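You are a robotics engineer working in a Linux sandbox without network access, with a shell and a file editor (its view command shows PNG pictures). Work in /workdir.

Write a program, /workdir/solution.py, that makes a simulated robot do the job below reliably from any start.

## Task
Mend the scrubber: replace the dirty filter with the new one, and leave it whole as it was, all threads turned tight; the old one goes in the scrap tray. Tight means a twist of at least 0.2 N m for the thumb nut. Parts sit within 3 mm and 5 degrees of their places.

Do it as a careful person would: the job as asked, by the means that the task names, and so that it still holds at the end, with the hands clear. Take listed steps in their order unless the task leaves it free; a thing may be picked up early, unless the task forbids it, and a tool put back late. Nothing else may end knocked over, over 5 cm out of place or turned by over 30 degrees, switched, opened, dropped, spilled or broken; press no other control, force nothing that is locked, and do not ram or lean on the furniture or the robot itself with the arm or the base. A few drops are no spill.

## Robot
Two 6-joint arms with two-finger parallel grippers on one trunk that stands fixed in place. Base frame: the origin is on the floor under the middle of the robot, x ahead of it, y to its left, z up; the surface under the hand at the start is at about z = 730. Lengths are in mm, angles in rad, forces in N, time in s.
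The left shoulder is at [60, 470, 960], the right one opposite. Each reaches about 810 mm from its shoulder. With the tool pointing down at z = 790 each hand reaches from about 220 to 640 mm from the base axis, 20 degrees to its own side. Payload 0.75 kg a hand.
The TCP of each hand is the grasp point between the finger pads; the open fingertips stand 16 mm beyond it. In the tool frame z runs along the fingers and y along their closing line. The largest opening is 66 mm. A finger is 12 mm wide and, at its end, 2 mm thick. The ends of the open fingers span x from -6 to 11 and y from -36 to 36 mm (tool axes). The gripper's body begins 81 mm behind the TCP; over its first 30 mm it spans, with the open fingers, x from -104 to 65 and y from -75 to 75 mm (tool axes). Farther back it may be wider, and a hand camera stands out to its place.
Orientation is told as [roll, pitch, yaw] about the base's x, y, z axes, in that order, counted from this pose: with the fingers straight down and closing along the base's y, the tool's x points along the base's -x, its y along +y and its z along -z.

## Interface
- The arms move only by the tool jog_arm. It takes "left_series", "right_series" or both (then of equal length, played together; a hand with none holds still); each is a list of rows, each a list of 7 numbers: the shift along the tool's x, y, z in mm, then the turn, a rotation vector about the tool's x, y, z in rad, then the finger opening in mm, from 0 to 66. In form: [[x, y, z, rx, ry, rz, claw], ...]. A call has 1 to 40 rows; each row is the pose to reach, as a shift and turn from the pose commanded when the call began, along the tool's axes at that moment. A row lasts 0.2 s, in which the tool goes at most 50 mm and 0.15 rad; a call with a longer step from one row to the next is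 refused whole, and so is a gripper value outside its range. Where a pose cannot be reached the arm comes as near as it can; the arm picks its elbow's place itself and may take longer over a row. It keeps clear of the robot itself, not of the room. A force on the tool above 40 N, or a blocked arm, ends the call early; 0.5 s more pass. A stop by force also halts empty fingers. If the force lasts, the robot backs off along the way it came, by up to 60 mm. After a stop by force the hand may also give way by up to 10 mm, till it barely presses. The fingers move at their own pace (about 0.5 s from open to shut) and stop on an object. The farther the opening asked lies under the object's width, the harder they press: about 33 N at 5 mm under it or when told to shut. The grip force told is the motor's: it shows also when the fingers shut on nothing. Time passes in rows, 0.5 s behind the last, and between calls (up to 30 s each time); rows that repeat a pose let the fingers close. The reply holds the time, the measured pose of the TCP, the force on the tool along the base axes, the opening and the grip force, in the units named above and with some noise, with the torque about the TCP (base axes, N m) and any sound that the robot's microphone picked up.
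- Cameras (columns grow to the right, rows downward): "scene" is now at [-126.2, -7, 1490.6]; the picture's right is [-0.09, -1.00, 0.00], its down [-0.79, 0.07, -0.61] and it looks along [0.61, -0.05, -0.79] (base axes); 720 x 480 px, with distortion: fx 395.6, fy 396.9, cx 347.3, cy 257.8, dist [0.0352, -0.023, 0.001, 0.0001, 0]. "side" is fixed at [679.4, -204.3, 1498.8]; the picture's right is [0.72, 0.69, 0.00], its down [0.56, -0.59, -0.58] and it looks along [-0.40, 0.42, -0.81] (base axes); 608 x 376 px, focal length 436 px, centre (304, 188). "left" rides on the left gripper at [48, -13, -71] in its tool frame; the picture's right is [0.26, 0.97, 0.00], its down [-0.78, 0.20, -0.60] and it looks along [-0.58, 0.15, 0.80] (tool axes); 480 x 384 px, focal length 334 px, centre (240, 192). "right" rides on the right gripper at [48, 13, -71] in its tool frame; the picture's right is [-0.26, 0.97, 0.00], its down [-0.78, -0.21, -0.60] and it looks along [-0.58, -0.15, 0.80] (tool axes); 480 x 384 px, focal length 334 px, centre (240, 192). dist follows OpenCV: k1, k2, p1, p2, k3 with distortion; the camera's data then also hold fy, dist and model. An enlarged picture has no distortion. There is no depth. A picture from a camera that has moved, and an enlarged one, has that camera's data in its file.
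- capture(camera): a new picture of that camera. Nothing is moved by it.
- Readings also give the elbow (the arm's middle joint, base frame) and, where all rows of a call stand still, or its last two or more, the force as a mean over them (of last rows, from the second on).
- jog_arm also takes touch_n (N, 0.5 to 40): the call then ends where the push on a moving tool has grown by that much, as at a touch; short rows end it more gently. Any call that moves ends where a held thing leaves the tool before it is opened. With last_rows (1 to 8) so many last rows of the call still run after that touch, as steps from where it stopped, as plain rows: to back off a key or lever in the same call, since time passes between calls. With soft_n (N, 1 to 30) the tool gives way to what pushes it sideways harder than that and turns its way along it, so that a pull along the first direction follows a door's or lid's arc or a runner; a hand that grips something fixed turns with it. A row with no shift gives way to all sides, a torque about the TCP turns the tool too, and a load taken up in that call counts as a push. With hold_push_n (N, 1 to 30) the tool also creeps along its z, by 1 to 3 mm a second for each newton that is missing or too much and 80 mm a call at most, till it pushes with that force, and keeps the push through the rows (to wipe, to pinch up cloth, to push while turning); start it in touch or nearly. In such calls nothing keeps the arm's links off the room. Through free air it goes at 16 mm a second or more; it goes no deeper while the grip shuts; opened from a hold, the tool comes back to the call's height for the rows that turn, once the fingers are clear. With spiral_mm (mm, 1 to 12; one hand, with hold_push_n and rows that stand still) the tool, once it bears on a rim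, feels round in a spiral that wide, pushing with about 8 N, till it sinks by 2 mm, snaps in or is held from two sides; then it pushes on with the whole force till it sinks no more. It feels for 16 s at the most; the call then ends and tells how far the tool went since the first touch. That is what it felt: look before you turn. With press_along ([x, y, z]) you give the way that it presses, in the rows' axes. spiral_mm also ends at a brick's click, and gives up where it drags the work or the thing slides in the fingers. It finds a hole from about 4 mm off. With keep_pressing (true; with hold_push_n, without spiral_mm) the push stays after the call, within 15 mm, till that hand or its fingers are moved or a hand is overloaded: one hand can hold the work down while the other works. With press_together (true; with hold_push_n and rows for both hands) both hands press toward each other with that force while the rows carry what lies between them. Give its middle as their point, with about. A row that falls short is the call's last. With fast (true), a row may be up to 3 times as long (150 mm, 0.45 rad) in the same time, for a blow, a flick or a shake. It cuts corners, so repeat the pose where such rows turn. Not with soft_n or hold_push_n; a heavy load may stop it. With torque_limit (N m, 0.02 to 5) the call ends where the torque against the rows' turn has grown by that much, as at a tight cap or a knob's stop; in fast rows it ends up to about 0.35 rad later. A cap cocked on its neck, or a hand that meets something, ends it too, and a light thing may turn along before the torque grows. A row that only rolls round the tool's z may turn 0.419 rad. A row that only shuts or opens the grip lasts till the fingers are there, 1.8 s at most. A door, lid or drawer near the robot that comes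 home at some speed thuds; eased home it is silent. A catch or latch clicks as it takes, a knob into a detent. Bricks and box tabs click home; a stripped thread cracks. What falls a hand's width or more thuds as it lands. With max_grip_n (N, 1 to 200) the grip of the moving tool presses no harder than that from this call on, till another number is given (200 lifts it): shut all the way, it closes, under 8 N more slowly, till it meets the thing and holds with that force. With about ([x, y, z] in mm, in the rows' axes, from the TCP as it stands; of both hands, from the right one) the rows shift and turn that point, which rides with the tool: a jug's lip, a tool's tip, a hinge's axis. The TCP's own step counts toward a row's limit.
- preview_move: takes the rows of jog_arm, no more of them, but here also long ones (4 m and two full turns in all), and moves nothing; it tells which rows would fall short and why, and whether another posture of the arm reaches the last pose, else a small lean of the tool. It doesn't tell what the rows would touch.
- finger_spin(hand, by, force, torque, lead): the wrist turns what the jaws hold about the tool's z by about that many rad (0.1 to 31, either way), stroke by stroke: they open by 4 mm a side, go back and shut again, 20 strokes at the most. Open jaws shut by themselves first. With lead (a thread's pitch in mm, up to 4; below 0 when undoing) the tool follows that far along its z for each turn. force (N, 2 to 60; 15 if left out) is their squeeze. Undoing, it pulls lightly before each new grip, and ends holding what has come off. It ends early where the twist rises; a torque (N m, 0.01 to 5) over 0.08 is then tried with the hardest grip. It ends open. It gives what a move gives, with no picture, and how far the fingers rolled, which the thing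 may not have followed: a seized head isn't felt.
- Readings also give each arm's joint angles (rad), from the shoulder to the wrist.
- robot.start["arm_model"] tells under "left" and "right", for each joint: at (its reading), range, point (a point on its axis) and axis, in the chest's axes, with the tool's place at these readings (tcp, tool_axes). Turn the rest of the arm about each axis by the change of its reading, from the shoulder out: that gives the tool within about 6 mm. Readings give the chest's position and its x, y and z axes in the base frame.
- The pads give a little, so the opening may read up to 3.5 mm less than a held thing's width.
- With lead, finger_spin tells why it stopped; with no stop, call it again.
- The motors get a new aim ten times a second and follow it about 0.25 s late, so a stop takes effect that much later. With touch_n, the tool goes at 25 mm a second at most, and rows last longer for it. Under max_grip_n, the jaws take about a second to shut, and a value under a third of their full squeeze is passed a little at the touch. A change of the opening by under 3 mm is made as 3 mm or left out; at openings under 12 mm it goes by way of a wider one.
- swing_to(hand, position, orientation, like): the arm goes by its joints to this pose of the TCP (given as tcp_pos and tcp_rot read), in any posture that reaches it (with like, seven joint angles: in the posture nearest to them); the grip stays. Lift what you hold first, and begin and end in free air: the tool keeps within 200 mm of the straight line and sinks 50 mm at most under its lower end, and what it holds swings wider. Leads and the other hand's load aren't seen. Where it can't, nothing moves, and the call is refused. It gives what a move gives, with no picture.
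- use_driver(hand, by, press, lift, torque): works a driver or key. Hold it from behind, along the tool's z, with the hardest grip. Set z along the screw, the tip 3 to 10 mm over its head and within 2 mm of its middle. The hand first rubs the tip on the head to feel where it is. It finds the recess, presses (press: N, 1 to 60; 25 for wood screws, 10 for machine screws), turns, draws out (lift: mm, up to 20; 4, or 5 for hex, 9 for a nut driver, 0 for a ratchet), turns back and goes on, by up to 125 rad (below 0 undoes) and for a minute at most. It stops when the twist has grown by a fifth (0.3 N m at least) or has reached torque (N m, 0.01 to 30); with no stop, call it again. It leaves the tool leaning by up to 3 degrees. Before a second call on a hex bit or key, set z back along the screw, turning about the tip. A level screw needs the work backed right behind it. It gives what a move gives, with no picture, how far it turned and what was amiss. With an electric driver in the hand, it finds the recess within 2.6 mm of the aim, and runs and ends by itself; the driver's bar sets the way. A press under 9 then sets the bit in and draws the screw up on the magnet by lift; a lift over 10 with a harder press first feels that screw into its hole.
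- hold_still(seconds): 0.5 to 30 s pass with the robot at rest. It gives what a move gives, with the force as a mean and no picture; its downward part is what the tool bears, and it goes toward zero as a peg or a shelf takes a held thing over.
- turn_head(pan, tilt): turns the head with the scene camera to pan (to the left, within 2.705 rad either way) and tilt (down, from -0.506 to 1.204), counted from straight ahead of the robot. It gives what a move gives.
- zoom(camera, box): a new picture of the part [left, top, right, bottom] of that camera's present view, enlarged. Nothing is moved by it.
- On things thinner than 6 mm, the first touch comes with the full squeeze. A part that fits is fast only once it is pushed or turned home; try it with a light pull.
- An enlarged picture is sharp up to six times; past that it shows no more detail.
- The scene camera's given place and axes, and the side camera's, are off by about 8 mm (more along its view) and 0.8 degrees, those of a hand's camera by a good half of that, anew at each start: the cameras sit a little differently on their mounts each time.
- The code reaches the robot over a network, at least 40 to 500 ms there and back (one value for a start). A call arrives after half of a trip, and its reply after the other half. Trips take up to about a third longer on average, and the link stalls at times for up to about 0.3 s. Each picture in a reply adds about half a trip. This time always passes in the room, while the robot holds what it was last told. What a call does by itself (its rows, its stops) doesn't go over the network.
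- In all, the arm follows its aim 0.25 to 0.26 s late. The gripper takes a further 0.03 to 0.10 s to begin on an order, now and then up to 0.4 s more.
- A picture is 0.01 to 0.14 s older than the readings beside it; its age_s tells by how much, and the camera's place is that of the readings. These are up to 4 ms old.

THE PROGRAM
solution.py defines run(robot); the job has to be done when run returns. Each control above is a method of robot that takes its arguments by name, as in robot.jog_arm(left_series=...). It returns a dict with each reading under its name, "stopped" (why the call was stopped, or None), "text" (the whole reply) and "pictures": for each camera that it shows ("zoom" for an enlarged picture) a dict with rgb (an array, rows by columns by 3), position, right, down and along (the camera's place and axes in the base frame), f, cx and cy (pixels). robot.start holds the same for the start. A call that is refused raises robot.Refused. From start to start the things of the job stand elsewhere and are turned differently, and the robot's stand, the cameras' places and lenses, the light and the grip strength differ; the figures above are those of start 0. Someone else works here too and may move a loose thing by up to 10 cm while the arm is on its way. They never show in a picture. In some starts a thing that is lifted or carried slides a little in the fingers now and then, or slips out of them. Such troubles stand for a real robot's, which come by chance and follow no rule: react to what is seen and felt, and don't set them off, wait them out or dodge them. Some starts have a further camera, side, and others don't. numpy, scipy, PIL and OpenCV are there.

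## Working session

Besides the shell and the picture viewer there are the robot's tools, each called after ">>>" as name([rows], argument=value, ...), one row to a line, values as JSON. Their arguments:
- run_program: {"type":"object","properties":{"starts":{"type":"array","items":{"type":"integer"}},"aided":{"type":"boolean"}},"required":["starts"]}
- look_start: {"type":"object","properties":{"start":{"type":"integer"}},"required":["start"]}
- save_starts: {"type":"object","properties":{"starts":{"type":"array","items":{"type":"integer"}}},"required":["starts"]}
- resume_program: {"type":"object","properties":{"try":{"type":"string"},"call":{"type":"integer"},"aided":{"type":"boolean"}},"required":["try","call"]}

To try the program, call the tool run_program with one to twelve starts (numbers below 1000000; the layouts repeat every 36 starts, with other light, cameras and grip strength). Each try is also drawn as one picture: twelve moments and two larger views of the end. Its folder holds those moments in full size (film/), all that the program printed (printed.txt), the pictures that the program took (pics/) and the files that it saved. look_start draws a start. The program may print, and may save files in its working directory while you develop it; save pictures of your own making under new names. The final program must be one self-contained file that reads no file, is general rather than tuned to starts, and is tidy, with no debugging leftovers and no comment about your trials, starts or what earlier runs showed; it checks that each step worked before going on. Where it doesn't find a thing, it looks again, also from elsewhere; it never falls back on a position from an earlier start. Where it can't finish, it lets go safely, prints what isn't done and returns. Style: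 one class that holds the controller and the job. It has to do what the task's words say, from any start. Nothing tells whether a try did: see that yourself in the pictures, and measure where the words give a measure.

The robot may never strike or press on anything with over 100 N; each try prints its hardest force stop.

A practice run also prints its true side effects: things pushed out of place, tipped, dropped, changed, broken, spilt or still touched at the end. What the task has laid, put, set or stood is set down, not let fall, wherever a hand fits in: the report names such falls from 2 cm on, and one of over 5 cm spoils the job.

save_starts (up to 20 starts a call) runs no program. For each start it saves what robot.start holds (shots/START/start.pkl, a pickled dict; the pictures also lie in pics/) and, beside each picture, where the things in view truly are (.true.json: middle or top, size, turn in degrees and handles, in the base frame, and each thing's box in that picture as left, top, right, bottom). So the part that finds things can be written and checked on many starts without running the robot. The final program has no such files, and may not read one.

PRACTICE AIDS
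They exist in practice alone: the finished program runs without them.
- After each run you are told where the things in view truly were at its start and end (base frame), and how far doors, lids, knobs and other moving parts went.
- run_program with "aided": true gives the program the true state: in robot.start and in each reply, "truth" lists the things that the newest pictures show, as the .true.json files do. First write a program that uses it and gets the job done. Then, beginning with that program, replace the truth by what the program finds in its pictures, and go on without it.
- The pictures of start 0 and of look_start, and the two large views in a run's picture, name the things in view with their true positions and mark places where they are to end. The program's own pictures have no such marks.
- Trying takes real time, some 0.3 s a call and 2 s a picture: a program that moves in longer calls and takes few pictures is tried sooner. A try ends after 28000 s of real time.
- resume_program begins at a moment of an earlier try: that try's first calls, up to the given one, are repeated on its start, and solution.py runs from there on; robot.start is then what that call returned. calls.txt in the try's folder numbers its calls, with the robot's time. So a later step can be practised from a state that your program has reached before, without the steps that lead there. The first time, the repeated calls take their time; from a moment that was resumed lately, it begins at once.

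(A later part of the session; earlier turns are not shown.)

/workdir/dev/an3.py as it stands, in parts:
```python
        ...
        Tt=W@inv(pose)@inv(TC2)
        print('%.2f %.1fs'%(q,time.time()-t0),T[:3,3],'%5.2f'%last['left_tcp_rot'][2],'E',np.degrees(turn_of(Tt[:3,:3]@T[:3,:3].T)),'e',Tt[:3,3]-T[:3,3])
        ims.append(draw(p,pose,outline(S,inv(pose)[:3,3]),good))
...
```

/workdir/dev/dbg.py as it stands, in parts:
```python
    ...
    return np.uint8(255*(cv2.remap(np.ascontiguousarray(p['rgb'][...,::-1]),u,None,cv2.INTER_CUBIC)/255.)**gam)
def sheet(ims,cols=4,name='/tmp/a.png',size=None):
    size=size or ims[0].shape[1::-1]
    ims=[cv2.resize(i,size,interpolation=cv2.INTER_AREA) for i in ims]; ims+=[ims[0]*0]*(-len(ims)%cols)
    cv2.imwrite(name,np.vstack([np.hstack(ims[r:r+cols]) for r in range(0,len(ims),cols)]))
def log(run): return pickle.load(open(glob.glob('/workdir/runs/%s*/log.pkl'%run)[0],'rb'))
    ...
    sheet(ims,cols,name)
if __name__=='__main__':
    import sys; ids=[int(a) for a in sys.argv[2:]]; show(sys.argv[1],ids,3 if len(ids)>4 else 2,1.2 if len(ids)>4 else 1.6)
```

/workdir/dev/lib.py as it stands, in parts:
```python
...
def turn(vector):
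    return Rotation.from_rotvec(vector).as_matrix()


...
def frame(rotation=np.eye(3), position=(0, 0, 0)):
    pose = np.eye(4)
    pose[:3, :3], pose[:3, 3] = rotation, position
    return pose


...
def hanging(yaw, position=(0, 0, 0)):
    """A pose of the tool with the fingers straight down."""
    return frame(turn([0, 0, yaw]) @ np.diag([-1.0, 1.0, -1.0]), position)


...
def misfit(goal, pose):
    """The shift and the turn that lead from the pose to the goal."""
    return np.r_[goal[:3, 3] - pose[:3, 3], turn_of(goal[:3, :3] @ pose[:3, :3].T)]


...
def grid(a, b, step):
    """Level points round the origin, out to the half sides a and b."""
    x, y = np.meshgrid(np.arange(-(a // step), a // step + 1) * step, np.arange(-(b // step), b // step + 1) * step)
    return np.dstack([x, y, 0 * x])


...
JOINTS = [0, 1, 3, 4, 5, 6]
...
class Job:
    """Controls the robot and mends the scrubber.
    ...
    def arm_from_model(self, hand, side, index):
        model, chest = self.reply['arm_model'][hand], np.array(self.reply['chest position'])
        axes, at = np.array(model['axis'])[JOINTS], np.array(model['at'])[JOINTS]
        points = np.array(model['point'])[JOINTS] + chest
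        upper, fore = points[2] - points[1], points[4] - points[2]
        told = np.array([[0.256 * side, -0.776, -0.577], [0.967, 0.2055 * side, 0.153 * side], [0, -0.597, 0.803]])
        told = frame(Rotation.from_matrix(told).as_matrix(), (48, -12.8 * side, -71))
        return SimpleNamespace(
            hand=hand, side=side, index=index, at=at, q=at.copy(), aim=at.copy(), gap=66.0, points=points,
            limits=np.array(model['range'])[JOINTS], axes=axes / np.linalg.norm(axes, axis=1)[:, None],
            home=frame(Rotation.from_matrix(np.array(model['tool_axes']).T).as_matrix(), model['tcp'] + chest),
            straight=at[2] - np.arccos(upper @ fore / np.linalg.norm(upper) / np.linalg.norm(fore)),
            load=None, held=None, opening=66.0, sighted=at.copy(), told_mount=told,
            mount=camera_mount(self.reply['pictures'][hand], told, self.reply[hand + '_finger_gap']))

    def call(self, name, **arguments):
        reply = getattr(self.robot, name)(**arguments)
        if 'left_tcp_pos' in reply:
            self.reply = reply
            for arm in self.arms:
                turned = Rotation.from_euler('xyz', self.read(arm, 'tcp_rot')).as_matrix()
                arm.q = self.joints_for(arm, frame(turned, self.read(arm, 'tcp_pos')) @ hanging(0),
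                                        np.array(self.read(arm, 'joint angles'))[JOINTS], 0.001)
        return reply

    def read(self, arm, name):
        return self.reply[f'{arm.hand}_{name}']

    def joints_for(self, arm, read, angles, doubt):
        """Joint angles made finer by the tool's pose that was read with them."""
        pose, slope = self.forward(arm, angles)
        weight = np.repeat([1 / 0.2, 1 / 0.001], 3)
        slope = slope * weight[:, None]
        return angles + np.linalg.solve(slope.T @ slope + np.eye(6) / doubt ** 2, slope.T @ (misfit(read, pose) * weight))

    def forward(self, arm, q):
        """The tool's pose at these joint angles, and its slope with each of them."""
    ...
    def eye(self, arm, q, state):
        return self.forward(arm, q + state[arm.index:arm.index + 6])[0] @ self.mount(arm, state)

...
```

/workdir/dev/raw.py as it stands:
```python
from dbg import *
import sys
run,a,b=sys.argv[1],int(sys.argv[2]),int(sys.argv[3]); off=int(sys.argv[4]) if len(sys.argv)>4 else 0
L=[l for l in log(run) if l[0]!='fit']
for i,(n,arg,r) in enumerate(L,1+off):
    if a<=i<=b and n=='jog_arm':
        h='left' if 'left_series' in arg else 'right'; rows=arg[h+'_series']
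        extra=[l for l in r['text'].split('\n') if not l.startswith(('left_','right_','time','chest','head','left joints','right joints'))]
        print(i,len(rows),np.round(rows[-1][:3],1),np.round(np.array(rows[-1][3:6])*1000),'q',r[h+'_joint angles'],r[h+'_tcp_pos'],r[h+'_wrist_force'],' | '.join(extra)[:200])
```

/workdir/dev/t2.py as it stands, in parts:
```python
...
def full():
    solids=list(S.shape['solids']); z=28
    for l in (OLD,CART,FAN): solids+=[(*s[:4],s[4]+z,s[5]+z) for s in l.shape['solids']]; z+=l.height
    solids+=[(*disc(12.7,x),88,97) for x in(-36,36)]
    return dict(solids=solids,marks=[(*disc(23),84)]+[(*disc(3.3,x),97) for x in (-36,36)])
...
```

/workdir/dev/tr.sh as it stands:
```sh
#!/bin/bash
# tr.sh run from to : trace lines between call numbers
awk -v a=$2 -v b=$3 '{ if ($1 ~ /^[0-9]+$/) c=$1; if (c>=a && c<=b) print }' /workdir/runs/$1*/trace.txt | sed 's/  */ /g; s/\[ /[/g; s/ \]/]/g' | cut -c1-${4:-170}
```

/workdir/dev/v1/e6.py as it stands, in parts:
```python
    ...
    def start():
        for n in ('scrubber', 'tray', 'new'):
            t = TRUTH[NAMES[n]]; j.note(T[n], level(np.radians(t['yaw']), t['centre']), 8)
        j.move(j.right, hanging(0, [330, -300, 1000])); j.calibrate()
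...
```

>>> run_program(starts=[75,79,100,72,112], aided=true)

```text
start 75: the program ran to its end; ended at 1867 s after 1207 calls; force stops 0; side effects: none; picture: runs/019_start75/film.png
truly, at the start (base frame, mm): filter middle [490.0, -89.0, 748.0], turned 74.0 degrees; carbon cartridge middle [430.0, 35.0, 796.0], turned -90.0 degrees; scrubber fan middle [430.0, 35.0, 815.0], turned -90.0 degrees; thumb nut middle [430.0, 71.0, 829.0], turned -90.0 degrees; thumb nut middle [430.0, -1.0, 829.0], turned -90.0 degrees; dirty filter middle [430.0, 35.0, 776.0], turned -90.0 degrees; scrap top [450.0, 200.0, 743.0], turned -90.0 degrees; pump spray bottle middle [340.0, 317.0, 785.0], turned -90.0 degrees; scrap tray middle [450.0, 200.0, 751.0], turned -90.0 degrees; air scrubber base middle [430.0, 35.0, 785.0], turned -90.0 degrees; adhesive cap middle [272.0, 315.0, 742.0], turned -90.0 degrees; bed adhesive stick middle [340.0, 383.0, 773.0], turned -90.0 degrees; cleaning caddy middle [375.0, -321.0, 747.0], turned -90.0 degrees; air scrubber project board middle [495.0, 35.0, 737.0], turned -90.0 degrees; spray cap middle [272.0, 375.0, 743.0], turned -90.0 degrees; round dusting brush middle [552.0, -265.0, 773.0], turned -90.0 degrees
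truly, at the end (base frame, mm): filter middle [430.0, 33.0, 776.0], turned -90.0 degrees; carbon cartridge middle [430.0, 33.0, 796.0], turned -90.0 degrees; scrubber fan middle [430.0, 33.0, 815.0], turned -90.0 degrees; thumb nut middle [430.0, 70.0, 829.0], turned 3.0 degrees; thumb nut middle [426.0, -30.0, 748.0], turned 153.0 degrees; dirty filter middle [449.0, 200.0, 752.0], turned -1.0 degrees; scrap top [450.0, 199.0, 743.0], turned -90.0 degrees; pump spray bottle middle [340.0, 317.0, 785.0], turned -90.0 degrees; bed adhesive stick middle [340.0, 383.0, 773.0], turned -90.0 degrees; spray cap middle [272.0, 375.0, 743.0], turned -90.0 degrees; adhesive cap middle [272.0, 315.0, 742.0], turned -90.0 degrees; cleaning caddy middle [375.0, -321.0, 747.0], turned -90.0 degrees; yellow cloth middle [479.0, 415.0, 756.0], its own corners [[490.0, 419.0, 735.0], [581.0, 361.0, 772.0], [542.0, 378.0, 764.0], [406.0, 457.0, 731.0]], 22% lying open; switch lead plug middle [326.0, -547.0, 735.0], turned 180.0 degrees; fan lead plug middle [238.0, -539.0, 735.0], turned 180.0 degrees; motor lead plug middle [438.0, -507.0, 735.0], turned -90.0 degrees
216 Trying again: the hand did not come round the right nut.
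331 Trying again: the hand did not come round the right nut.
470 Trying again: the new filter has slid in the fingers.
584 Trying again: the fan slipped out of the hand.
770 Trying again: the left nut has slid in the fingers.
816 Trying again: the left nut has slid in the fingers.
1055 Trying again: the right nut did not meet its stud.
1067 Trying again: the right nut did not meet its stud.
1080 Trying again: the right nut did not meet its stud.
1093 Trying again: the right nut did not meet its stud.
1103 Trying again: the right nut did not meet its stud.
1118 Trying again: the right nut did not meet its stud.
1197 Trying again: the right nut is not seen on its stud.
1204 Trying again: the right nut is not on its stud.
1207 Stopped because it went wrong too often. Not done: tighten the right nut; check the work.
1207 t 1866.8 cpu 70

start 79: the program ran to its end; ended at 3007 s after 2009 calls; force stops 0; side effects: af fan is still touched; picture: runs/019_start79/film.png
truly, at the start (base frame, mm): filter middle [530.0, -10.0, 748.0], turned 97.0 degrees; carbon cartridge middle [430.0, 35.0, 796.0], turned -90.0 degrees; scrubber fan middle [430.0, 35.0, 815.0], turned -90.0 degrees; thumb nut middle [430.0, 71.0, 829.0], turned -90.0 degrees; thumb nut middle [430.0, -1.0, 829.0], turned -90.0 degrees; dirty filter middle [430.0, 35.0, 776.0], turned -90.0 degrees; scrap top [450.0, 200.0, 743.0], turned -90.0 degrees; pump spray bottle middle [340.0, 317.0, 785.0], turned -90.0 degrees; bed adhesive stick middle [340.0, 383.0, 773.0], turned -90.0 degrees; yellow cloth middle [479.0, 415.0, 756.0], its own corners [[490.0, 419.0, 735.0], [581.0, 361.0, 772.0], [542.0, 378.0, 764.0], [406.0, 457.0, 731.0]], 22% lying open; scrap tray middle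 [450.0, 200.0, 751.0], turned -90.0 degrees; rag tray middle [510.0, 387.0, 747.0], turned -90.0 degrees; adhesive cap middle [272.0, 315.0, 742.0], turned -90.0 degrees; air scrubber base middle [430.0, 35.0, 785.0], turned -90.0 degrees; spray cap middle [272.0, 375.0, 743.0], turned -90.0 degrees; air scrubber project board middle [495.0, 35.0, 737.0], turned -90.0 degrees
truly, at the end (base frame, mm): filter middle [427.0, 37.0, 781.0], turned -90.0 degrees; carbon cartridge middle [426.0, 39.0, 800.0], turned -90.0 degrees; scrubber fan middle [425.0, 41.0, 820.0], turned -90.0 degrees; thumb nut middle [297.0, 66.0, 745.0], turned 161.0 degrees; thumb nut middle [342.0, 64.0, 745.0], turned 124.0 degrees; dirty filter middle [451.0, 203.0, 752.0], turned -1.0 degrees; scrap top [450.0, 200.0, 743.0], turned -90.0 degrees; air scrubber base middle [427.0, 38.0, 790.0], turned -90.0 degrees; air scrubber project board middle [495.0, 35.0, 737.0], turned -90.0 degrees; scrap tray middle [450.0, 200.0, 751.0], turned -90.0 degrees; scrubber leaflet middle [674.0, 35.0, 872.0], turned -90.0 degrees; cleaning caddy middle [375.0, -321.0, 747.0], turned -90.0 degrees; pump spray bottle middle [340.0, 317.0, 785.0], turned -90.0 degrees; switch lead plug middle [326.0, -547.0, 735.0], turned 180.0 degrees; fan lead plug middle [238.0, -539.0, 735.0], turned 180.0 degrees; adhesive cap middle [272.0, 315.0, 742.0], turned -90.0 degrees
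240 Trying again: the hand did not come round the right nut.
416 Trying again: something is in the way of the fingers at the new filter.
674 Trying again: the new filter did not find the studs.
873 Trying again: the new filter did not find the studs.
940 Trying again: the cartridge has slid in the fingers.
1161 Trying again: the cartridge did not find the studs.
1404 Trying again: the cartridge did not find the studs.
1815 Trying again: the fan did not find the studs.
1866 Trying again: the fan has slid in the fingers.
2009 Traceback (most recent call last):
  File "solution.py", line 1451, in run
    try: j.run()
         ~~~~~^^
  File "solution.py", line 1362, in run
    self.attempt(step)
    ~~~~~~~~~~~~^^^^^^
  File "solution.py", line 1344, in attempt
    return step()
  File "solution.py", line 1443, in wrapped_step
    return step()
  File "solution.py", line 1326, in <lambda>
    ('fit the fan', lambda: self.put_on(self.take_to_fit(self.fan))),
                            ~~~~~~~~~~~^^^^^^^^^^^^^^^^^^^^^^^^^^^^
  File "solution.py", line 1098, in put_on
    self.dab(arm, goal(tips, aside), 8, 0.006)
    ~~~~~~~~^^^^^^^^^^^^^^^^^^^^^^^^^^^^^^^^^^
  File "solution.py", line 1432, in dab
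    super().dab(arm, goal, *a); self.say('dab', misfit(goal, self.tool(arm)) * D, self.read(arm, 'wrist_force'), 'h %.1f' % self.height_on_studs(arm))
    ~~~~~~~~~~~^^^^^^^^^^^^^^^
  File "solution.py", line 563, in dab
    self.drive(arm, [arm.q + down * way for way in np.arange(1.5, above + depth + 1, 1.5)], pressing=True, touch_n=6)
    ~~~~~~~~~~^^^^^^^^^^^^^^^^^^^^^^^^^^^^^^^^^^^^^^^^^^^^^^^^^^^^^^^^^^^^^^^^^^^^^^^^^^^^^^^^^^^^^^^^^^^^^^^^^^^^^^^
  File "solution.py", line 516, in drive
    arm.aim = path[-1] + lead
              ~~~~^^^^
IndexError: list index out of range

2009 t 3006.7 cpu 81

start 100: the program ran to its end; ended at 3275 s after 2540 calls; force stops 1, the hardest at 40 N; side effects: none; picture: runs/019_start100/film.png
truly, at the start (base frame, mm): filter middle [506.0, -44.0, 748.0], turned 81.0 degrees; carbon cartridge middle [480.0, 85.0, 796.0], turned -90.0 degrees; scrubber fan middle [480.0, 85.0, 815.0], turned -90.0 degrees; thumb nut middle [480.0, 121.0, 829.0], turned -90.0 degrees; thumb nut middle [480.0, 49.0, 829.0], turned -90.0 degrees; dirty filter middle [480.0, 85.0, 776.0], turned -90.0 degrees; scrap top [500.0, 250.0, 743.0], turned -90.0 degrees; air scrubber base middle [480.0, 85.0, 785.0], turned -90.0 degrees; cleaning caddy middle [425.0, -271.0, 747.0], turned -90.0 degrees; air scrubber project board middle [545.0, 85.0, 737.0], turned -90.0 degrees; round dusting brush middle [602.0, -215.0, 773.0], turned -90.0 degrees; pump spray bottle middle [390.0, 367.0, 785.0], turned -90.0 degrees; adhesive cap middle [322.0, 365.0, 742.0], turned -90.0 degrees; scrap tray middle [500.0, 250.0, 751.0], turned -90.0 degrees; bed adhesive stick middle [390.0, 433.0, 773.0], turned -90.0 degrees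; spray cap middle [322.0, 425.0, 743.0], turned -90.0 degrees
truly, at the end (base frame, mm): filter middle [504.0, 57.0, 781.0], turned 6.0 degrees; carbon cartridge middle [504.0, 59.0, 801.0], turned -173.0 degrees; scrubber fan middle [504.0, 62.0, 819.0], turned -173.0 degrees; thumb nut middle [539.0, 68.0, 834.0], turned -174.0 degrees; thumb nut middle [467.0, 60.0, 834.0], turned 41.0 degrees; dirty filter middle [497.0, 251.0, 752.0], turned 0.0 degrees; scrap top [500.0, 250.0, 743.0], turned -90.0 degrees; pump spray bottle middle [390.0, 367.0, 785.0], turned -90.0 degrees; adhesive cap middle [322.0, 365.0, 742.0], turned -90.0 degrees; bed adhesive stick middle [390.0, 433.0, 773.0], turned -90.0 degrees; spray cap middle [322.0, 425.0, 743.0], turned -90.0 degrees; fan lead plug middle [288.0, -489.0, 735.0], turned 180.0 degrees; motor lead plug middle [332.0, -513.0, 735.0], turned 180.0 degrees; switch lead plug middle [376.0, -497.0, 735.0], turned 180.0 degrees; cleaning caddy middle [425.0, -271.0, 747.0], turned -90.0 degrees; motor lead plug middle [488.0, -457.0, 735.0], turned -90.0 degrees
612 Trying again: the left hand was stopped.
825 Trying again: the new filter did not find the studs.
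1360 Trying again: the fan did not find the studs.
1575 Trying again: the fan did not find the studs.
1791 Trying again: the fan did not find the studs.
2026 Trying again: the fan did not find the studs.
2297 Trying again: the left hand was stopped.
2367 Trying again: the right nut has slid in the fingers.
2527 Trying again: the right nut is not seen on its stud.
2540 Stopped because the scrubber does not look as it should. Not done: tighten the right nut; check the work.
2540 t 3275.1 cpu 94

start 72: the program ran to its end; ended at 1452 s after 886 calls; force stops 0; side effects: none; picture: runs/019_start72/film.png
truly, at the start (base frame, mm): filter middle [361.0, -36.0, 748.0], turned -140.0 degrees; carbon cartridge middle [380.0, 85.0, 796.0], turned -90.0 degrees; scrubber fan middle [380.0, 85.0, 815.0], turned -90.0 degrees; thumb nut middle [380.0, 121.0, 829.0], turned -90.0 degrees; thumb nut middle [380.0, 49.0, 829.0], turned -90.0 degrees; dirty filter middle [380.0, 85.0, 776.0], turned -90.0 degrees; scrap top [400.0, 250.0, 743.0], turned -90.0 degrees; air scrubber base middle [380.0, 85.0, 785.0], turned -90.0 degrees; scrap tray middle [400.0, 250.0, 751.0], turned -90.0 degrees; pump spray bottle middle [290.0, 367.0, 785.0], turned -90.0 degrees; air scrubber project board middle [445.0, 85.0, 737.0], turned -90.0 degrees; adhesive cap middle [222.0, 365.0, 742.0], turned -90.0 degrees; bed adhesive stick middle [290.0, 433.0, 773.0], turned -90.0 degrees; cleaning caddy middle [325.0, -271.0, 747.0], turned -90.0 degrees; round dusting brush middle [502.0, -215.0, 773.0], turned -90.0 degrees; scrubber leaflet middle [624.0, 85.0, 872.0], turned -90.0 degrees
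truly, at the end (base frame, mm): filter middle [380.0, 84.0, 776.0], turned -90.0 degrees; carbon cartridge middle [380.0, 85.0, 796.0], turned -91.0 degrees; scrubber fan middle [380.0, 85.0, 815.0], turned -91.0 degrees; thumb nut middle [381.0, 121.0, 829.0], turned -35.0 degrees; thumb nut middle [380.0, 49.0, 829.0], turned -47.0 degrees; dirty filter middle [402.0, 244.0, 752.0], turned -1.0 degrees; scrap top [400.0, 250.0, 743.0], turned -90.0 degrees; pump spray bottle middle [290.0, 367.0, 785.0], turned -90.0 degrees; bed adhesive stick middle [290.0, 433.0, 773.0], turned -90.0 degrees; adhesive cap middle [222.0, 365.0, 742.0], turned -90.0 degrees; spray cap middle [222.0, 425.0, 743.0], turned -90.0 degrees; cleaning caddy middle [325.0, -271.0, 747.0], turned -90.0 degrees; yellow cloth middle [428.0, 465.0, 756.0], its own corners [[440.0, 469.0, 735.0], [531.0, 411.0, 772.0], [492.0, 428.0, 764.0], [355.0, 507.0, 731.0]], 22% lying open; scrap tray middle [400.0, 250.0, 751.0], turned -90.0 degrees; switch lead plug middle [276.0, -497.0, 735.0], turned -180.0 degrees; motor lead plug middle [388.0, -457.0, 735.0], turned -90.0 degrees
468 Trying again: the fan has slid in the fingers.
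850 Trying again: the left hand was stopped.
886 The scrubber has its new filter, both nuts are tight and the dirty filter lies in the scrap tray.
886 t 1451.5 cpu 61

start 112: the program ran to its end; ended at 1211 s after 833 calls; force stops 0; side effects: af filter is still touched; picture: runs/019_start112/film.png
truly, at the start (base frame, mm): filter middle [334.0, -81.0, 748.0], turned -158.0 degrees; carbon cartridge middle [430.0, 35.0, 796.0], turned -90.0 degrees; scrubber fan middle [430.0, 35.0, 815.0], turned -90.0 degrees; thumb nut middle [430.0, 71.0, 829.0], turned -90.0 degrees; thumb nut middle [430.0, -1.0, 829.0], turned -90.0 degrees; dirty filter middle [430.0, 35.0, 776.0], turned -90.0 degrees; scrap top [450.0, 200.0, 743.0], turned -90.0 degrees; scrap tray middle [450.0, 200.0, 751.0], turned -90.0 degrees; pump spray bottle middle [340.0, 317.0, 785.0], turned -90.0 degrees; air scrubber base middle [430.0, 35.0, 785.0], turned -90.0 degrees; air scrubber project board middle [495.0, 35.0, 737.0], turned -90.0 degrees; adhesive cap middle [272.0, 315.0, 742.0], turned -90.0 degrees; bed adhesive stick middle [340.0, 383.0, 773.0], turned -90.0 degrees; spray cap middle [272.0, 375.0, 743.0], turned -90.0 degrees; scrubber leaflet middle [674.0, 35.0, 872.0], turned -90.0 degrees; yellow cloth middle [479.0, 415.0, 756.0], its own corners [[490.0, 419.0, 735.0], [581.0, 361.0, 772.0], [542.0, 378.0, 764.0], [405.0, 457.0, 731.0]], 22% lying open
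truly, at the end (base frame, mm): filter middle [429.0, 38.0, 828.0], turned 90.0 degrees; carbon cartridge middle [273.0, 125.0, 750.0], turned 0.0 degrees; scrubber fan middle [318.0, 214.0, 747.0], turned 90.0 degrees; thumb nut middle [295.0, 66.0, 745.0], turned 151.0 degrees; thumb nut middle [341.0, 64.0, 745.0], turned -82.0 degrees; dirty filter middle [445.0, 199.0, 752.0], turned 0.0 degrees; scrap top [450.0, 200.0, 743.0], turned -90.0 degrees; air scrubber base middle [430.0, 36.0, 786.0], turned -90.0 degrees; air scrubber project board middle [495.0, 35.0, 737.0], turned -90.0 degrees; scrap tray middle [450.0, 200.0, 751.0], turned -90.0 degrees; scrubber leaflet middle [674.0, 35.0, 872.0], turned -90.0 degrees; cleaning caddy middle [375.0, -321.0, 747.0], turned -90.0 degrees; pump spray bottle middle [340.0, 317.0, 785.0], turned -90.0 degrees; fan lead plug middle [238.0, -539.0, 735.0], turned -180.0 degrees; switch lead plug middle [326.0, -547.0, 735.0], turned -180.0 degrees; round dusting brush middle [552.0, -265.0, 773.0], turned -90.0 degrees
236 Trying again: the hand did not come round the right nut.
320 Trying again: the right nut slipped out of the hand.
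656 Trying again: the new filter did not find the studs.
833 Traceback (most recent call last):
  File "solution.py", line 1451, in run
    try: j.run()
         ~~~~~^^
  File "solution.py", line 1362, in run
    self.attempt(step)
    ~~~~~~~~~~~~^^^^^^
  File "solution.py", line 1344, in attempt
    return step()
  File "solution.py", line 1443, in wrapped_step
    return step()
  File "solution.py", line 1324, in <lambda>
    ('fit the new filter', lambda: self.put_on(self.take_to_fit(self.new))),
                                   ~~~~~~~~~~~^^^^^^^^^^^^^^^^^^^^^^^^^^^^
  File "solution.py", line 1098, in put_on
    self.dab(arm, goal(tips, aside), 8, 0.006)
    ~~~~~~~~^^^^^^^^^^^^^^^^^^^^^^^^^^^^^^^^^^
  File "solution.py", line 1432, in dab
    super().dab(arm, goal, *a); self.say('dab', misfit(goal, self.tool(arm)) * D, self.read(arm, 'wrist_force'), 'h %.1f' % self.height_on_studs(arm))
    ~~~~~~~~~~~^^^^^^^^^^^^^^^
  File "solution.py", line 563, in dab
    self.drive(arm, [arm.q + down * way for way in np.arange(1.5, above + depth + 1, 1.5)], pressing=True, touch_n=6)
    ~~~~~~~~~~^^^^^^^^^^^^^^^^^^^^^^^^^^^^^^^^^^^^^^^^^^^^^^^^^^^^^^^^^^^^^^^^^^^^^^^^^^^^^^^^^^^^^^^^^^^^^^^^^^^^^^^
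  File "solution.py", line 516, in drive
    arm.aim = path[-1] + lead
              ~~~~^^^^
IndexError: list index out of range

833 t 1211.3 cpu 45
```

```bash
cd /workdir/dev && for s in 112 100 79 72 75; do echo == $s; grep "=====" ../runs/019_start$s/trace.txt | awk '{printf "%s:%s ", $4, $1}'; echo; done; ./tr.sh 019_start112 455 530 190
```

```text
== 112
0:0 1:19 2:161 2:238 2:322 3:349 4:372 5:393 6:417 6:656 
== 100
0:0 1:19 2:148 3:299 4:318 5:342 6:367 6:613 6:825 7:1050 8:1136 8:1360 8:1575 8:1791 8:2026 9:2121 9:2299 10:2323 10:2368 10:2529 
== 79
0:0 1:29 2:183 2:242 3:346 4:365 5:386 6:409 6:418 6:674 6:873 7:904 7:941 7:1161 7:1404 8:1592 8:1815 8:1867 
== 72
0:0 1:19 2:169 3:303 4:322 5:343 6:367 7:421 8:457 8:469 9:521 10:698 10:852 11:879 
== 75
0:0 1:19 2:161 2:218 2:333 3:378 4:397 5:418 6:442 6:470 7:535 8:576 8:586 9:741 9:771 9:817 10:1028 10:1056 10:1068 10:1081 10:1094 10:1104 10:1119 10:1199 
456 t743 TRUE new 432,33,843,89,0
457 t745 TRUE new 430,35,843,90,0
458 t746 TRUE new 431,32,842,90,1
459 t747 settle 7 True [0.2 0.2 2.9 -0.1 0. 0.2]
460 t749 STOP row 5 (left hand): touch
460 t749 TRUE new 430,35,838,90,1
460 t749 dab [0.4 -1.5 1.8 -0.6 -0.3 0.] [-5.7, 7.1, -1.1] h 62.2
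461 t750 TRUE new 432,31,853,90,0
461 t750 move [438.7 30.3 867.3] [-2.2 2.4 -8.1 0.3 0.1 -0.] [-1.6, 1.9, -1.3]
462 t750 hold new filter True #134 0.84 [-0. -0. -0. 0. 0. -0.] [0.3 0. -0. -0.3 0.2 -0.2]
463 t752 TRUE new 432,31,841,90,1
464 t753 TRUE new 429,35,839,90,1
465 t754 TRUE new 430,31,846,90,1
465 t754 settle 3 True [0.5 -0.1 0. 0.1 -0.2 0.]
466 t755 TRUE new 432,29,847,90,1
467 t756 TRUE new 432,31,846,90,1
468 t758 TRUE new 430,32,848,90,0
469 t759 TRUE new 431,29,848,90,1
470 t760 TRUE new 431,31,847,90,1
470 t760 settle 4 True [-0.3 0.2 -0.1 0. 0.1 -0.2]
471 t762 STOP row 3 (left hand): touch
471 t762 TRUE new 431,32,849,90,0
471 t762 dab [-0.3 -0.1 -8.6 0.1 0.3 0.] [-6.1, 7.6, -0.8] h 72.6
472 t763 TRUE new 430,34,839,90,1
472 t763 move [436.6 32.7 852.4] [-0.1 -1.2 6.7 -0.9 -0.8 -0.1] [-7.3, 8.3, -0.7]
473 t763 hold new filter True #135 0.84 [0. -0. 0. -0. -0.2 -0.] [0.3 0. 0. -0.3 0.1 -0.2]
474 t764 TRUE new 430,34,845,90,0
474 t764 settle 1 True [0.4 -0.5 1.2 -0. -0.2 -0.2]
477 t768 TRUE new 432,34,847,90,0
479 t771 TRUE new 431,35,843,90,0
480 t772 TRUE new 432,33,843,90,1
482 t774 TRUE new 430,34,846,90,0
485 t778 TRUE new 431,33,848,90,1
485 t778 settle 10 False [0. 0.7 -1.8 0.4 0.3 -0.2]
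486 t780 STOP row 2 (left hand): touch
486 t780 TRUE new 430,35,850,90,0
486 t780 dab [-0.1 -0.2 -10.4 0.3 0.4 -0.2] [-6.9, 8.2, -0.9] h 74.4
487 t782 TRUE new 429,35,839,90,1
487 t782 move [435.8 34.2 852.7] [0.7 -0.2 6.4 -0.8 -0.8 -0.3] [-8.2, 8.2, -1.8]
488 t782 hold new filter True #136 0.84 [-0. 0. -0. 0. 0. -0.] [0.3 0.1 -0. -0.3 0.1 -0.2]
489 t783 TRUE new 434,32,843,90,0
490 t784 TRUE new 431,33,845,90,0
490 t784 settle 2 True [0.7 -1.7 0.7 -0.4 -0.4 -0.1]
491 t785 TRUE new 431,33,847,90,0
492 t787 settle 1 True [-0.1 0.2 -1.5 0.1 -0.1 -0.1]
493 t789 STOP row 7 (left hand): touch
493 t789 TRUE new 431,33,840,90,0
493 t789 dab [0.1 0.1 -0.2 0. -0.2 0.] [-2.6, 1.3, 0.1] h 64.2
494 t790 TRUE new 432,33,852,90,0
494 t790 move [438.3 32.3 866.3] [-0.7 -0.2 -7.1 -0.3 -0.2 -0.1] [-3.6, 4.5, -1.4]
495 t790 hold new filter True #137 0.84 [-0. -0. 0. -0. 0. -0.] [0.3 0. -0. -0.3 0.1 -0.2]
496 t792 TRUE new 429,35,832,90,1
497 t793 TRUE new 429,33,846,90,1
497 t793 settle 2 True [0.9 0.5 0.1 0.2 -0.2 -0.]
498 t794 TRUE new 429,32,850,90,0
499 t795 TRUE new 427,37,841,90,1
500 t796 TRUE new 430,32,847,90,1
502 t799 settle 4 True [0.3 -0.1 -1.1 -0.1 -0.2 -0.]
503 t801 STOP row 6 (left hand): touch
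503 t801 TRUE new 430,35,847,90,1
503 t801 dab [-0.7 -0.7 -6.7 -0.4 -0.1 0.] [-7.4, 7.8, -1.3] h 70.8
504 t802 TRUE new 430,33,851,90,0
504 t802 move [436.4 32.2 865.1] [-1. 1.2 -6. -0. -0.2 -0.] [0.7, -1.7, 0.0]
505 t802 hold new filter True #138 0.84 [-0. -0. 0. -0. -0. -0.] [0.3 0. 0. -0.4 0.1 -0.2]
506 t804 TRUE new 431,35,834,90,1
507 t805 TRUE new 432,34,844,90,0
507 t805 settle 2 True [-0. -1. 1.9 -0.1 -0.2 -0.1]
511 t810 settle 3 True [0.3 -0.2 0.1 -0.1 -0.1 0.]
512 t811 STOP row 6 (left hand): touch
512 t811 dab [-0.8 1.4 -4.4 0.2 0.1 0.2] [-7.4, 7.7, -1.3] h 68.4
513 t812 TRUE new 430,33,848,90,1
513 t812 move [436.6 32.8 861.9] [1.1 0.6 -2.8 -0.4 -0.3 0.] [-4.6, 5.5, -2.4]
514 t812 hold new filter True #139 0.84 [-0. 0. -0. 0.1 0. -0.] [0.3 0.1 -0. -0.3 0.1 -0.2]
515 t814 TRUE new 428,30,842,90,0
516 t815 TRUE new 428,33,841,90,1
517 t816 TRUE new 430,32,841,89,0
518 t818 TRUE new 429,34,843,90,0
519 t819 TRUE new 430,32,844,90,1
519 t819 settle 5 True [-0.6 0.2 1.5 0.2 0.2 -0.3]
521 t821 settle 1 True [0.2 -0.3 2.9 0. -0.1 0.2]
522 t823 STOP row 3 (left hand): touch
522 t823 dab [0.5 -0.6 -3.9 0.2 0.1 0.2] [-4.5, 6.0, -0.6] h 67.9
523 t824 TRUE new 429,33,842,90,1
523 t824 move [435.5 32.4 855.7] [-0.1 -0.3 3.5 -0.6 -0.5 0.2] [-6.0, 7.9, 0.4]
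524 t824 hold new filter True #140 0.84 [-0. -0. 0. 0. -0. -0.] [0.3 0.1 0. -0.3 0.1 -0.3]
525 t825 TRUE new 431,31,843,90,0
526 t826 TRUE new 430,30,847,90,0
526 t826 settle 2 True [1.1 -0.6 -0.8 -0.1 -0.1 -0.2]
527 t827 TRUE new 429,32,847,90,0
528 t829 TRUE new 432,28,849,90,1
529 t830 TRUE new 430,30,847,89,0
530 t831 TRUE new 432,30,847,89,1
```

```bash
cd /workdir/dev && ls -la --time-style=full-iso ../runs/019_start*/trace.txt ../runs/019_start*/film.png | awk '{print $7,$9}'; ./tr.sh 019_start112 440 452 190 | grep -v TRUE; python raw.py 019_start112 460 512 | cut -c1-150
```

```text
00:00:00.000000000 ../runs/019_start100/film.png
22:00:05.058544966 ../runs/019_start100/trace.txt
00:00:00.000000000 ../runs/019_start112/film.png
20:44:23.574822880 ../runs/019_start112/trace.txt
00:00:00.000000000 ../runs/019_start72/film.png
20:53:03.129186412 ../runs/019_start72/trace.txt
00:00:00.000000000 ../runs/019_start75/film.png
21:10:30.129768576 ../runs/019_start75/trace.txt
00:00:00.000000000 ../runs/019_start79/film.png
21:40:00.368071602 ../runs/019_start79/trace.txt
441 t721 settle 2 True [-0.7 1.3 -0.9 -0.3 -0.2 0.1]
442 t721 look left new filter True #131 0.77 [-0. -0.1 -0.2 -0.3 0.1 0.1] [302.5 -12.4 741.1] y-1 t0.0
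443 t724 move [305.5 -11. 764.1] [0. -1.5 -0.7 -0.1 0.1 -0.1] [1.7, -1.7, 1.9]
446 t728 settle 3 True [1.2 -0.2 0.6 0.3 0.1 -0.1]
447 t729 roll J7 1.053 gap 52.9 33.2 F [2.8, -5.0, 0.2] M 0.02 [305.4 -13.7 763.2]
448 t731 move [305.8 -14.1 776.4] [-0.4 0.4 1.8 -0. -0. -0.1] [0.3, 0.1, -3.1]
449 t731 hold new filter True #132 0.79 [0.3 -1.5 -0.1 -0.9 -0.2 -0.1] [0.3 0.1 0.1 -0.1 0.2 -0.2]
451 t736 hold new filter True #133 0.84 [0. -0. -0.1 -0.2 0. -0.] [0.3 0. -0. -0.3 0.2 -0.2]
452 t738 settle 1 True [-1. 1.6 -2. 0.2 0.3 0.2]
460 10 [ 2.7 -0.8 15.1] [18. 20. -2.] q [0.834, 0.942, 0.0, 0.742, 0.077, 1.496, -0.742] [430.1, 38.5, 855.4] [-5.7, 7.1, -1.1] stopped in row 5 (left
461 4 [ -4.4   0.4 -19.7] [-21. -30.   2.] q [0.834, 0.942, 0.0, 0.689, 0.08, 1.531, -0.742] [432.7, 34.7, 870.2] [-1.6, 1.9, -1.3] 
463 3 [ 4.  -2.6 28.9] [32. 38. -2.] q [0.836, 0.972, 0.0, 0.677, 0.08, 1.534, -0.742] [432.0, 34.9, 857.6] [-4.0, 4.5, 3.2] 
464 2 [ -0.8  -1.5 -24.9] [-40. -36.   0.] q [0.836, 0.935, 0.0, 0.75, 0.075, 1.491, -0.742] [429.7, 38.6, 856.2] [9.3, -10.0, -1.1] 
465 2 [-6.1  1.5 -9.4] [-12. -27.   0.] q [0.836, 0.93, 0.0, 0.74, 0.082, 1.489, -0.742] [430.6, 35.3, 862.7] [-0.4, 0.4, -3.0] 
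466 1 [ 3.4 -1.  18.2] [21. 24. -3.] q [0.838, 0.93, 0.0, 0.737, 0.082, 1.484, -0.74] [431.7, 33.2, 864.3] [-3.1, 4.8, -1.0] 
467 3 [ 2.4  0.3 -0. ] [-0. 11.  0.] q [0.838, 0.93, 0.0, 0.74, 0.075, 1.485, -0.74] [431.8, 34.9, 862.8] [-0.1, -0.5, 0.0] 
468 3 [-0.6 -1.1 -0. ] [ 7. -4. -2.] q [0.838, 0.93, 0.0, 0.735, 0.077, 1.497, -0.74] [430.6, 35.5, 864.5] [-6.9, 7.5, -1.9] 
469 3 [-0.7  2.6 -0.2] [ -7. -10.  -3.] q [0.838, 0.93, 0.0, 0.735, 0.082, 1.487, -0.737] [431.4, 33.3, 864.4] [-1.0, 0.8, -0.4] 
470 3 [ 3.2 -0.4 -0.1] [ 3. 15.  7.] q [0.838, 0.93, 0.0, 0.737, 0.077, 1.489, -0.737] [431.6, 34.9, 863.9] [2.2, -0.8, -0.9] 
471 11 [ 3.4 -1.1 19.3] [23. 25. -2.] q [0.838, 0.93, 0.0, 0.73, 0.075, 1.504, -0.74] [430.8, 36.0, 865.7] [-6.1, 7.6, -0.8] stopped in row 3 (left ha
472 3 [ 1.6  0.8 13.4] [17. 10. -5.] q [0.836, 0.963, 0.0, 0.7, 0.079, 1.525, -0.74] [430.6, 37.0, 855.6] [-7.3, 8.3, -0.7] 
474 2 [  0.3   0.5 -27. ] [-45. -38.   2.] q [0.834, 0.922, 0.0, 0.759, 0.079, 1.482, -0.74] [430.6, 38.2, 861.4] [8.0, -10.2, -0.9] 
475 1 [ 3.2 -1.  18.2] [21. 24. -2.] q [0.834, 0.922, 0.0, 0.761, 0.077, 1.482, -0.738] [430.8, 38.7, 861.1] [2.5, -4.3, 2.1] 
476 3 [-2.3 -1.5  0.2] [-3. -2.  6.] q [0.834, 0.922, 0.0, 0.763, 0.077, 1.48, -0.738] [430.8, 38.7, 860.5] [-5.3, 5.6, -0.7] 
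477 3 [-0.8  0.3  0. ] [-3. -2.  4.] q [0.834, 0.922, 0.0, 0.75, 0.077, 1.487, -0.744] [431.6, 38.0, 863.7] [-1.9, 2.1, -0.2] 
478 3 [-0.1 -0.4  0. ] [ 1.  1. -1.] q [0.834, 0.923, 0.0, 0.752, 0.077, 1.485, -0.744] [431.8, 37.7, 863.5] [0.1, 0.3, 0.3] 
479 3 [ 0.7 -1.2  0. ] [ 5.  5. -1.] q [0.834, 0.923, 0.0, 0.763, 0.075, 1.478, -0.744] [430.9, 38.5, 860.1] [3.9, -4.5, 0.7] 
480 3 [-1.8  1.2  0. ] [-7. -8. -1.] q [0.834, 0.922, 0.0, 0.764, 0.075, 1.468, -0.744] [431.9, 37.4, 859.8] [4.3, -4.5, 0.0] 
481 3 [ 1.5 -1.8 -0. ] [ 9.  8. -1.] q [0.834, 0.923, 0.0, 0.766, 0.077, 1.471, -0.744] [431.1, 37.6, 859.4] [2.1, -2.9, 0.3] 
482 3 [ -2.8   0.3 -20.6] [-22. -25.   2.] q [0.834, 0.916, 0.0, 0.766, 0.077, 1.48, -0.744] [430.2, 38.6, 863.0] [5.4, -6.3, -2.1] 
483 3 [-1.8  1.7 -0. ] [-8. -9. -2.] q [0.834, 0.916, 0.0, 0.766, 0.077, 1.473, -0.744] [430.9, 37.3, 863.5] [4.5, -4.7, -2.0] 
484 3 [ 0.4 -0.  -0. ] [ 1.  1. -1.] q [0.836, 0.915, 0.0, 0.766, 0.077, 1.473, -0.744] [430.9, 37.1, 864.0] [3.4, -4.5, -1.6] 
485 3 [ 2.9  0.8 -0.2] [ 5.  6. -6.] q [0.836, 0.915, 0.0, 0.766, 0.077, 1.473, -0.737] [431.1, 37.1, 864.3] [8.0, -10.4, 0.0] 
486 10 [ 6.7 -2.3 35. ] [41. 46. -5.] q [0.834, 0.913, 0.0, 0.756, 0.075, 1.492, -0.738] [430.5, 38.6, 867.4] [-6.9, 8.2, -0.9] stopped in row 2 (left
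487 3 [ 1.2 -0.5 15.2] [21. 18.  5.] q [0.834, 0.955, 0.0, 0.717, 0.079, 1.52, -0.737] [429.7, 38.5, 855.9] [-8.2, 8.2, -1.8] 
489 2 [ -4.7   2.7 -26.9] [-50. -45.   8.] q [0.834, 0.946, 0.0, 0.717, 0.073, 1.501, -0.742] [433.9, 36.0, 860.3] [8.9, -9.4, -0.3] 
490 3 [-0.3 -3.7 -1.7] [12.  2.  2.] q [0.834, 0.937, 0.0, 0.728, 0.079, 1.504, -0.742] [431.6, 37.4, 862.1] [6.7, -7.5, -1.9] 
491 1 [ 3.1 -0.8 18.2] [22. 24. -3.] q [0.834, 0.937, 0.0, 0.723, 0.079, 1.51, -0.742] [431.5, 37.0, 863.6] [-6.0, 7.2, -1.3] 
492 3 [-1.5  0.9  0. ] [-7. -5.  1.] q [0.834, 0.937, 0.0, 0.723, 0.08, 1.501, -0.742] [432.3, 35.6, 863.6] [0.2, -1.2, 0.4] 
493 10 [ 3.2 -1.  18.1] [21. 23. -2.] q [0.834, 0.948, 0.0, 0.723, 0.079, 1.501, -0.742] [431.5, 36.3, 857.4] [-2.6, 1.3, 0.1] stopped in row 7 (left 
494 3 [ -1.7   0.5 -17.7] [-19. -14.   3.] q [0.834, 0.949, 0.0, 0.682, 0.077, 1.546, -0.74] [432.3, 36.6, 869.3] [-3.6, 4.5, -1.4] 
496 2 [ 0.6 -2.7  9.9] [-10. -11.  -1.] q [0.838, 0.946, 0.0, 0.754, 0.073, 1.48, -0.74] [429.6, 38.3, 849.4] [9.3, -9.5, -1.3] 
497 3 [ -0.1   0.9 -13.4] [ -6. -21.  -6.] q [0.836, 0.918, 0.0, 0.764, 0.082, 1.478, -0.74] [429.1, 36.5, 862.6] [8.1, -10.2, -1.1] 
498 1 [ 3.3 -0.9 18.1] [21. 24. -3.] q [0.836, 0.918, 0.0, 0.749, 0.082, 1.494, -0.74] [429.3, 36.1, 866.7] [-7.2, 8.1, -0.8] 
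499 3 [ 4.3 -0.5  7.7] [10. 24. -1.] q [0.836, 0.918, 0.0, 0.778, 0.075, 1.484, -0.74] [427.4, 41.1, 858.2] [-6.5, 7.8, -0.5] 
500 2 [-6.5  2.8 -7.8] [-15. -28.   0.] q [0.836, 0.92, 0.0, 0.756, 0.079, 1.48, -0.737] [430.5, 36.3, 863.8] [-7.0, 7.5, -0.5] 
501 3 [ 1.8 -1.5  0. ] [ 7. 10.  3.] q [0.836, 0.92, 0.0, 0.756, 0.08, 1.482, -0.737] [430.5, 36.0, 864.0] [-2.3, 2.3, 0.4] 
502 3 [ 1. -0.  0.] [-1.  6.  3.] q [0.836, 0.92, 0.0, 0.754, 0.08, 1.489, -0.74] [429.8, 37.1, 864.1] [-4.7, 4.3, -0.2] 
503 10 [ 2.5 -0.7 14.6] [17. 19. -2.] q [0.836, 0.932, 0.0, 0.731, 0.075, 1.513, -0.74] [429.9, 38.6, 863.8] [-7.4, 7.8, -1.3] stopped in row 6 (left 
504 2 [-3.3 -1.7 -8. ] [-14. -22.   2.] q [0.836, 0.935, 0.0, 0.712, 0.08, 1.524, -0.74] [430.3, 36.6, 868.2] [0.7, -1.7, 0.0] 
506 3 [ 6.9  3.8 26.7] [20. 34. -8.] q [0.833, 0.963, 0.0, 0.714, 0.077, 1.51, -0.742] [431.5, 38.4, 850.8] [-3.9, 4.4, 0.8] 
507 3 [ -5.5  -1.8 -33.8] [-45. -49.   9.] q [0.833, 0.93, 0.0, 0.747, 0.077, 1.487, -0.742] [432.2, 38.1, 860.7] [8.7, -9.2, -0.6] 
508 1 [ 3.2 -1.1 18.2] [21. 24. -2.] q [0.833, 0.93, 0.0, 0.747, 0.077, 1.487, -0.742] [432.1, 38.0, 860.8] [3.2, -4.2, 1.4] 
509 3 [-0.7 -0.3  0.1] [-1. -1.  1.] q [0.833, 0.93, 0.0, 0.747, 0.077, 1.487, -0.74] [431.9, 37.9, 860.7] [-2.5, 2.9, -0.5] 
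510 3 [-0.5  0.2  0. ] [-2. -2.  2.] q [0.834, 0.93, 0.0, 0.747, 0.077, 1.487, -0.742] [431.8, 37.7, 860.7] [-4.1, 3.5, -0.9] 
511 3 [-0.4  0.3  0. ] [-2. -2.  0.] q [0.834, 0.93, 0.0, 0.744, 0.077, 1.489, -0.742] [431.8, 37.5, 861.4] [-6.9, 8.1, -0.7] 
512 9 [ 2.9 -1.  16.7] [20. 22. -2.] q [0.834, 0.941, 0.0, 0.724, 0.077, 1.503, -0.745] [432.4, 36.3, 861.5] [-7.4, 7.7, -1.3] stopped in row 6 (left 
```

```bash
cd /workdir/dev && cat > an6.py <<'E'
from dbg import *
import sys, lib
import matplotlib; matplotlib.use('Agg'); import matplotlib.pyplot as plt
lib.camera_mount=lambda p,told,g: told
st=pickle.load(open('../shots/0/start.pkl','rb')); j=Job(SimpleNamespace(start=st)); a=j.left
def series(run,hand='left'):
    a=j.left if hand=='left' else j.right
    L=[l for l in log(run) if l[0]!='fit']; C=None; out=[]
    for i,(n,arg,r) in enumerate(L,1):
        if n!='jog_arm' or hand+'_series' not in arg: continue
        q=np.array(r[hand+'_joint angles'])[JOINTS]
        P=frame(Rotation.from_euler('xyz',r[hand+'_tcp_rot']).as_matrix(),r[hand+'_tcp_pos'])@hanging(0)
        q=j.joints_for(a,P,q,0.001)
        row=arg[hand+'_series'][-1]
        if C is not None: C=C@frame(turn(row[3:6]),row[:3])
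        if r['stopped']: C=P
        qc=q.copy()
        if C is not None:
            for _ in range(30):
                p,J=j.forward(a,qc); W=np.repeat([1,200.],3)
                qc=qc+np.linalg.solve((J*W[:,None]).T@(J*W[:,None])+np.eye(6)*25,(J*W[:,None]).T@(misfit(C,p)*W))
        p,J=j.forward(a,q); J=J.copy(); J[:3]/=1000
        tau=J.T@np.r_[r[hand+'_wrist_force'],r[hand+'_moment']]
        out.append(dict(i=i,q=q,lead=qc-q if C is not None else q*np.nan,tau=tau,stop=bool(r['stopped']),gap=r[hand+'_finger_gap'],row=row,p=p,F=r[hand+'_wrist_force'],M=r[hand+'_moment']))
    return out
if __name__=='__main__':
    runs=sys.argv[1:]
    fig,ax=plt.subplots(len(runs),5,figsize=(18,3.6*len(runs)),squeeze=False)
    for k,run in enumerate(runs):
        o=series(run); lead=np.array([x['lead'] for x in o]); tau=np.array([x['tau'] for x in o]); q=np.array([x['q'] for x in o]); stop=np.array([x['stop'] for x in o])
        for i in range(5):
            ax[k,i].scatter(lead[~stop,i]*1e3,tau[~stop,i],c=q[~stop,2],s=6,vmin=.5,vmax=2); ax[k,i].scatter(lead[stop,i]*1e3,tau[stop,i],c='r',s=6); ax[k,i].set_title('%s joint %d'%(run,i)); ax[k,i].grid(); ax[k,i].set_xlim(*((-70,70) if i in(1,2) else (-30,30)))
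    plt.tight_layout(); plt.savefig('/tmp/a.png',dpi=75)
E
python an6.py 019_start72 019_start112 2>&1 | tail -3
```

```text
    import matplotlib; matplotlib.use('Agg'); import matplotlib.pyplot as plt
    ^^^^^^^^^^^^^^^^^
ModuleNotFoundError: No module named 'matplotlib'
```

```bash
cd /workdir/dev && python - <<'E'
s=open('an6.py').read()
s=s.replace("import matplotlib; matplotlib.use('Agg'); import matplotlib.pyplot as plt\n",'''def plot(x,y,c,xr,yr,title,W=330,H=280):
    im=np.full((H,W,3),255,np.uint8)
    f=lambda a,b:(int((a-xr[0])/(xr[1]-xr[0])*W),int(H-(b-yr[0])/(yr[1]-yr[0])*H))
    cv2.line(im,f(xr[0],0),f(xr[1],0),(180,)*3); cv2.line(im,f(0,yr[0]),f(0,yr[1]),(180,)*3); cv2.rectangle(im,(0,0),(W-1,H-1),(0,0,0))
    for a,b,k in zip(x,y,c):
        if np.isfinite(a) and abs(a)<1e4: cv2.circle(im,f(a,b),1,tuple(map(int,k)),-1)
    cv2.putText(im,'%s x%s y%s'%(title,xr,yr),(3,13),0,.38,(0,0,0)); return im
''')
s=s[:s.index("    fig,ax")]+'''    ims=[]
    for k,run in enumerate(runs):
        o=series(run); lead=np.array([x['lead'] for x in o]); tau=np.array([x['tau'] for x in o]); q=np.array([x['q'] for x in o]); stop=np.array([x['stop'] for x in o])
        c=[(0,0,255) if s else (255,0,0) if e<0.85 else (0,160,0) for s,e in zip(stop,q[:,2])]
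        for i in (0,1,2,4): ims.append(plot(lead[:,i]*1e3,tau[:,i],c,(-60,60) if i in(1,2) else (-30,30),(-3,3) if i<3 else (-.5,.5),'%s j%d'%(run[-3:],i)))
    sheet(ims,4)
'''
open('an6.py','w').write(s)
E
python an6.py 019_start72 019_start112 019_start79 2>&1 | tail -3
```

```text
(no output)
```

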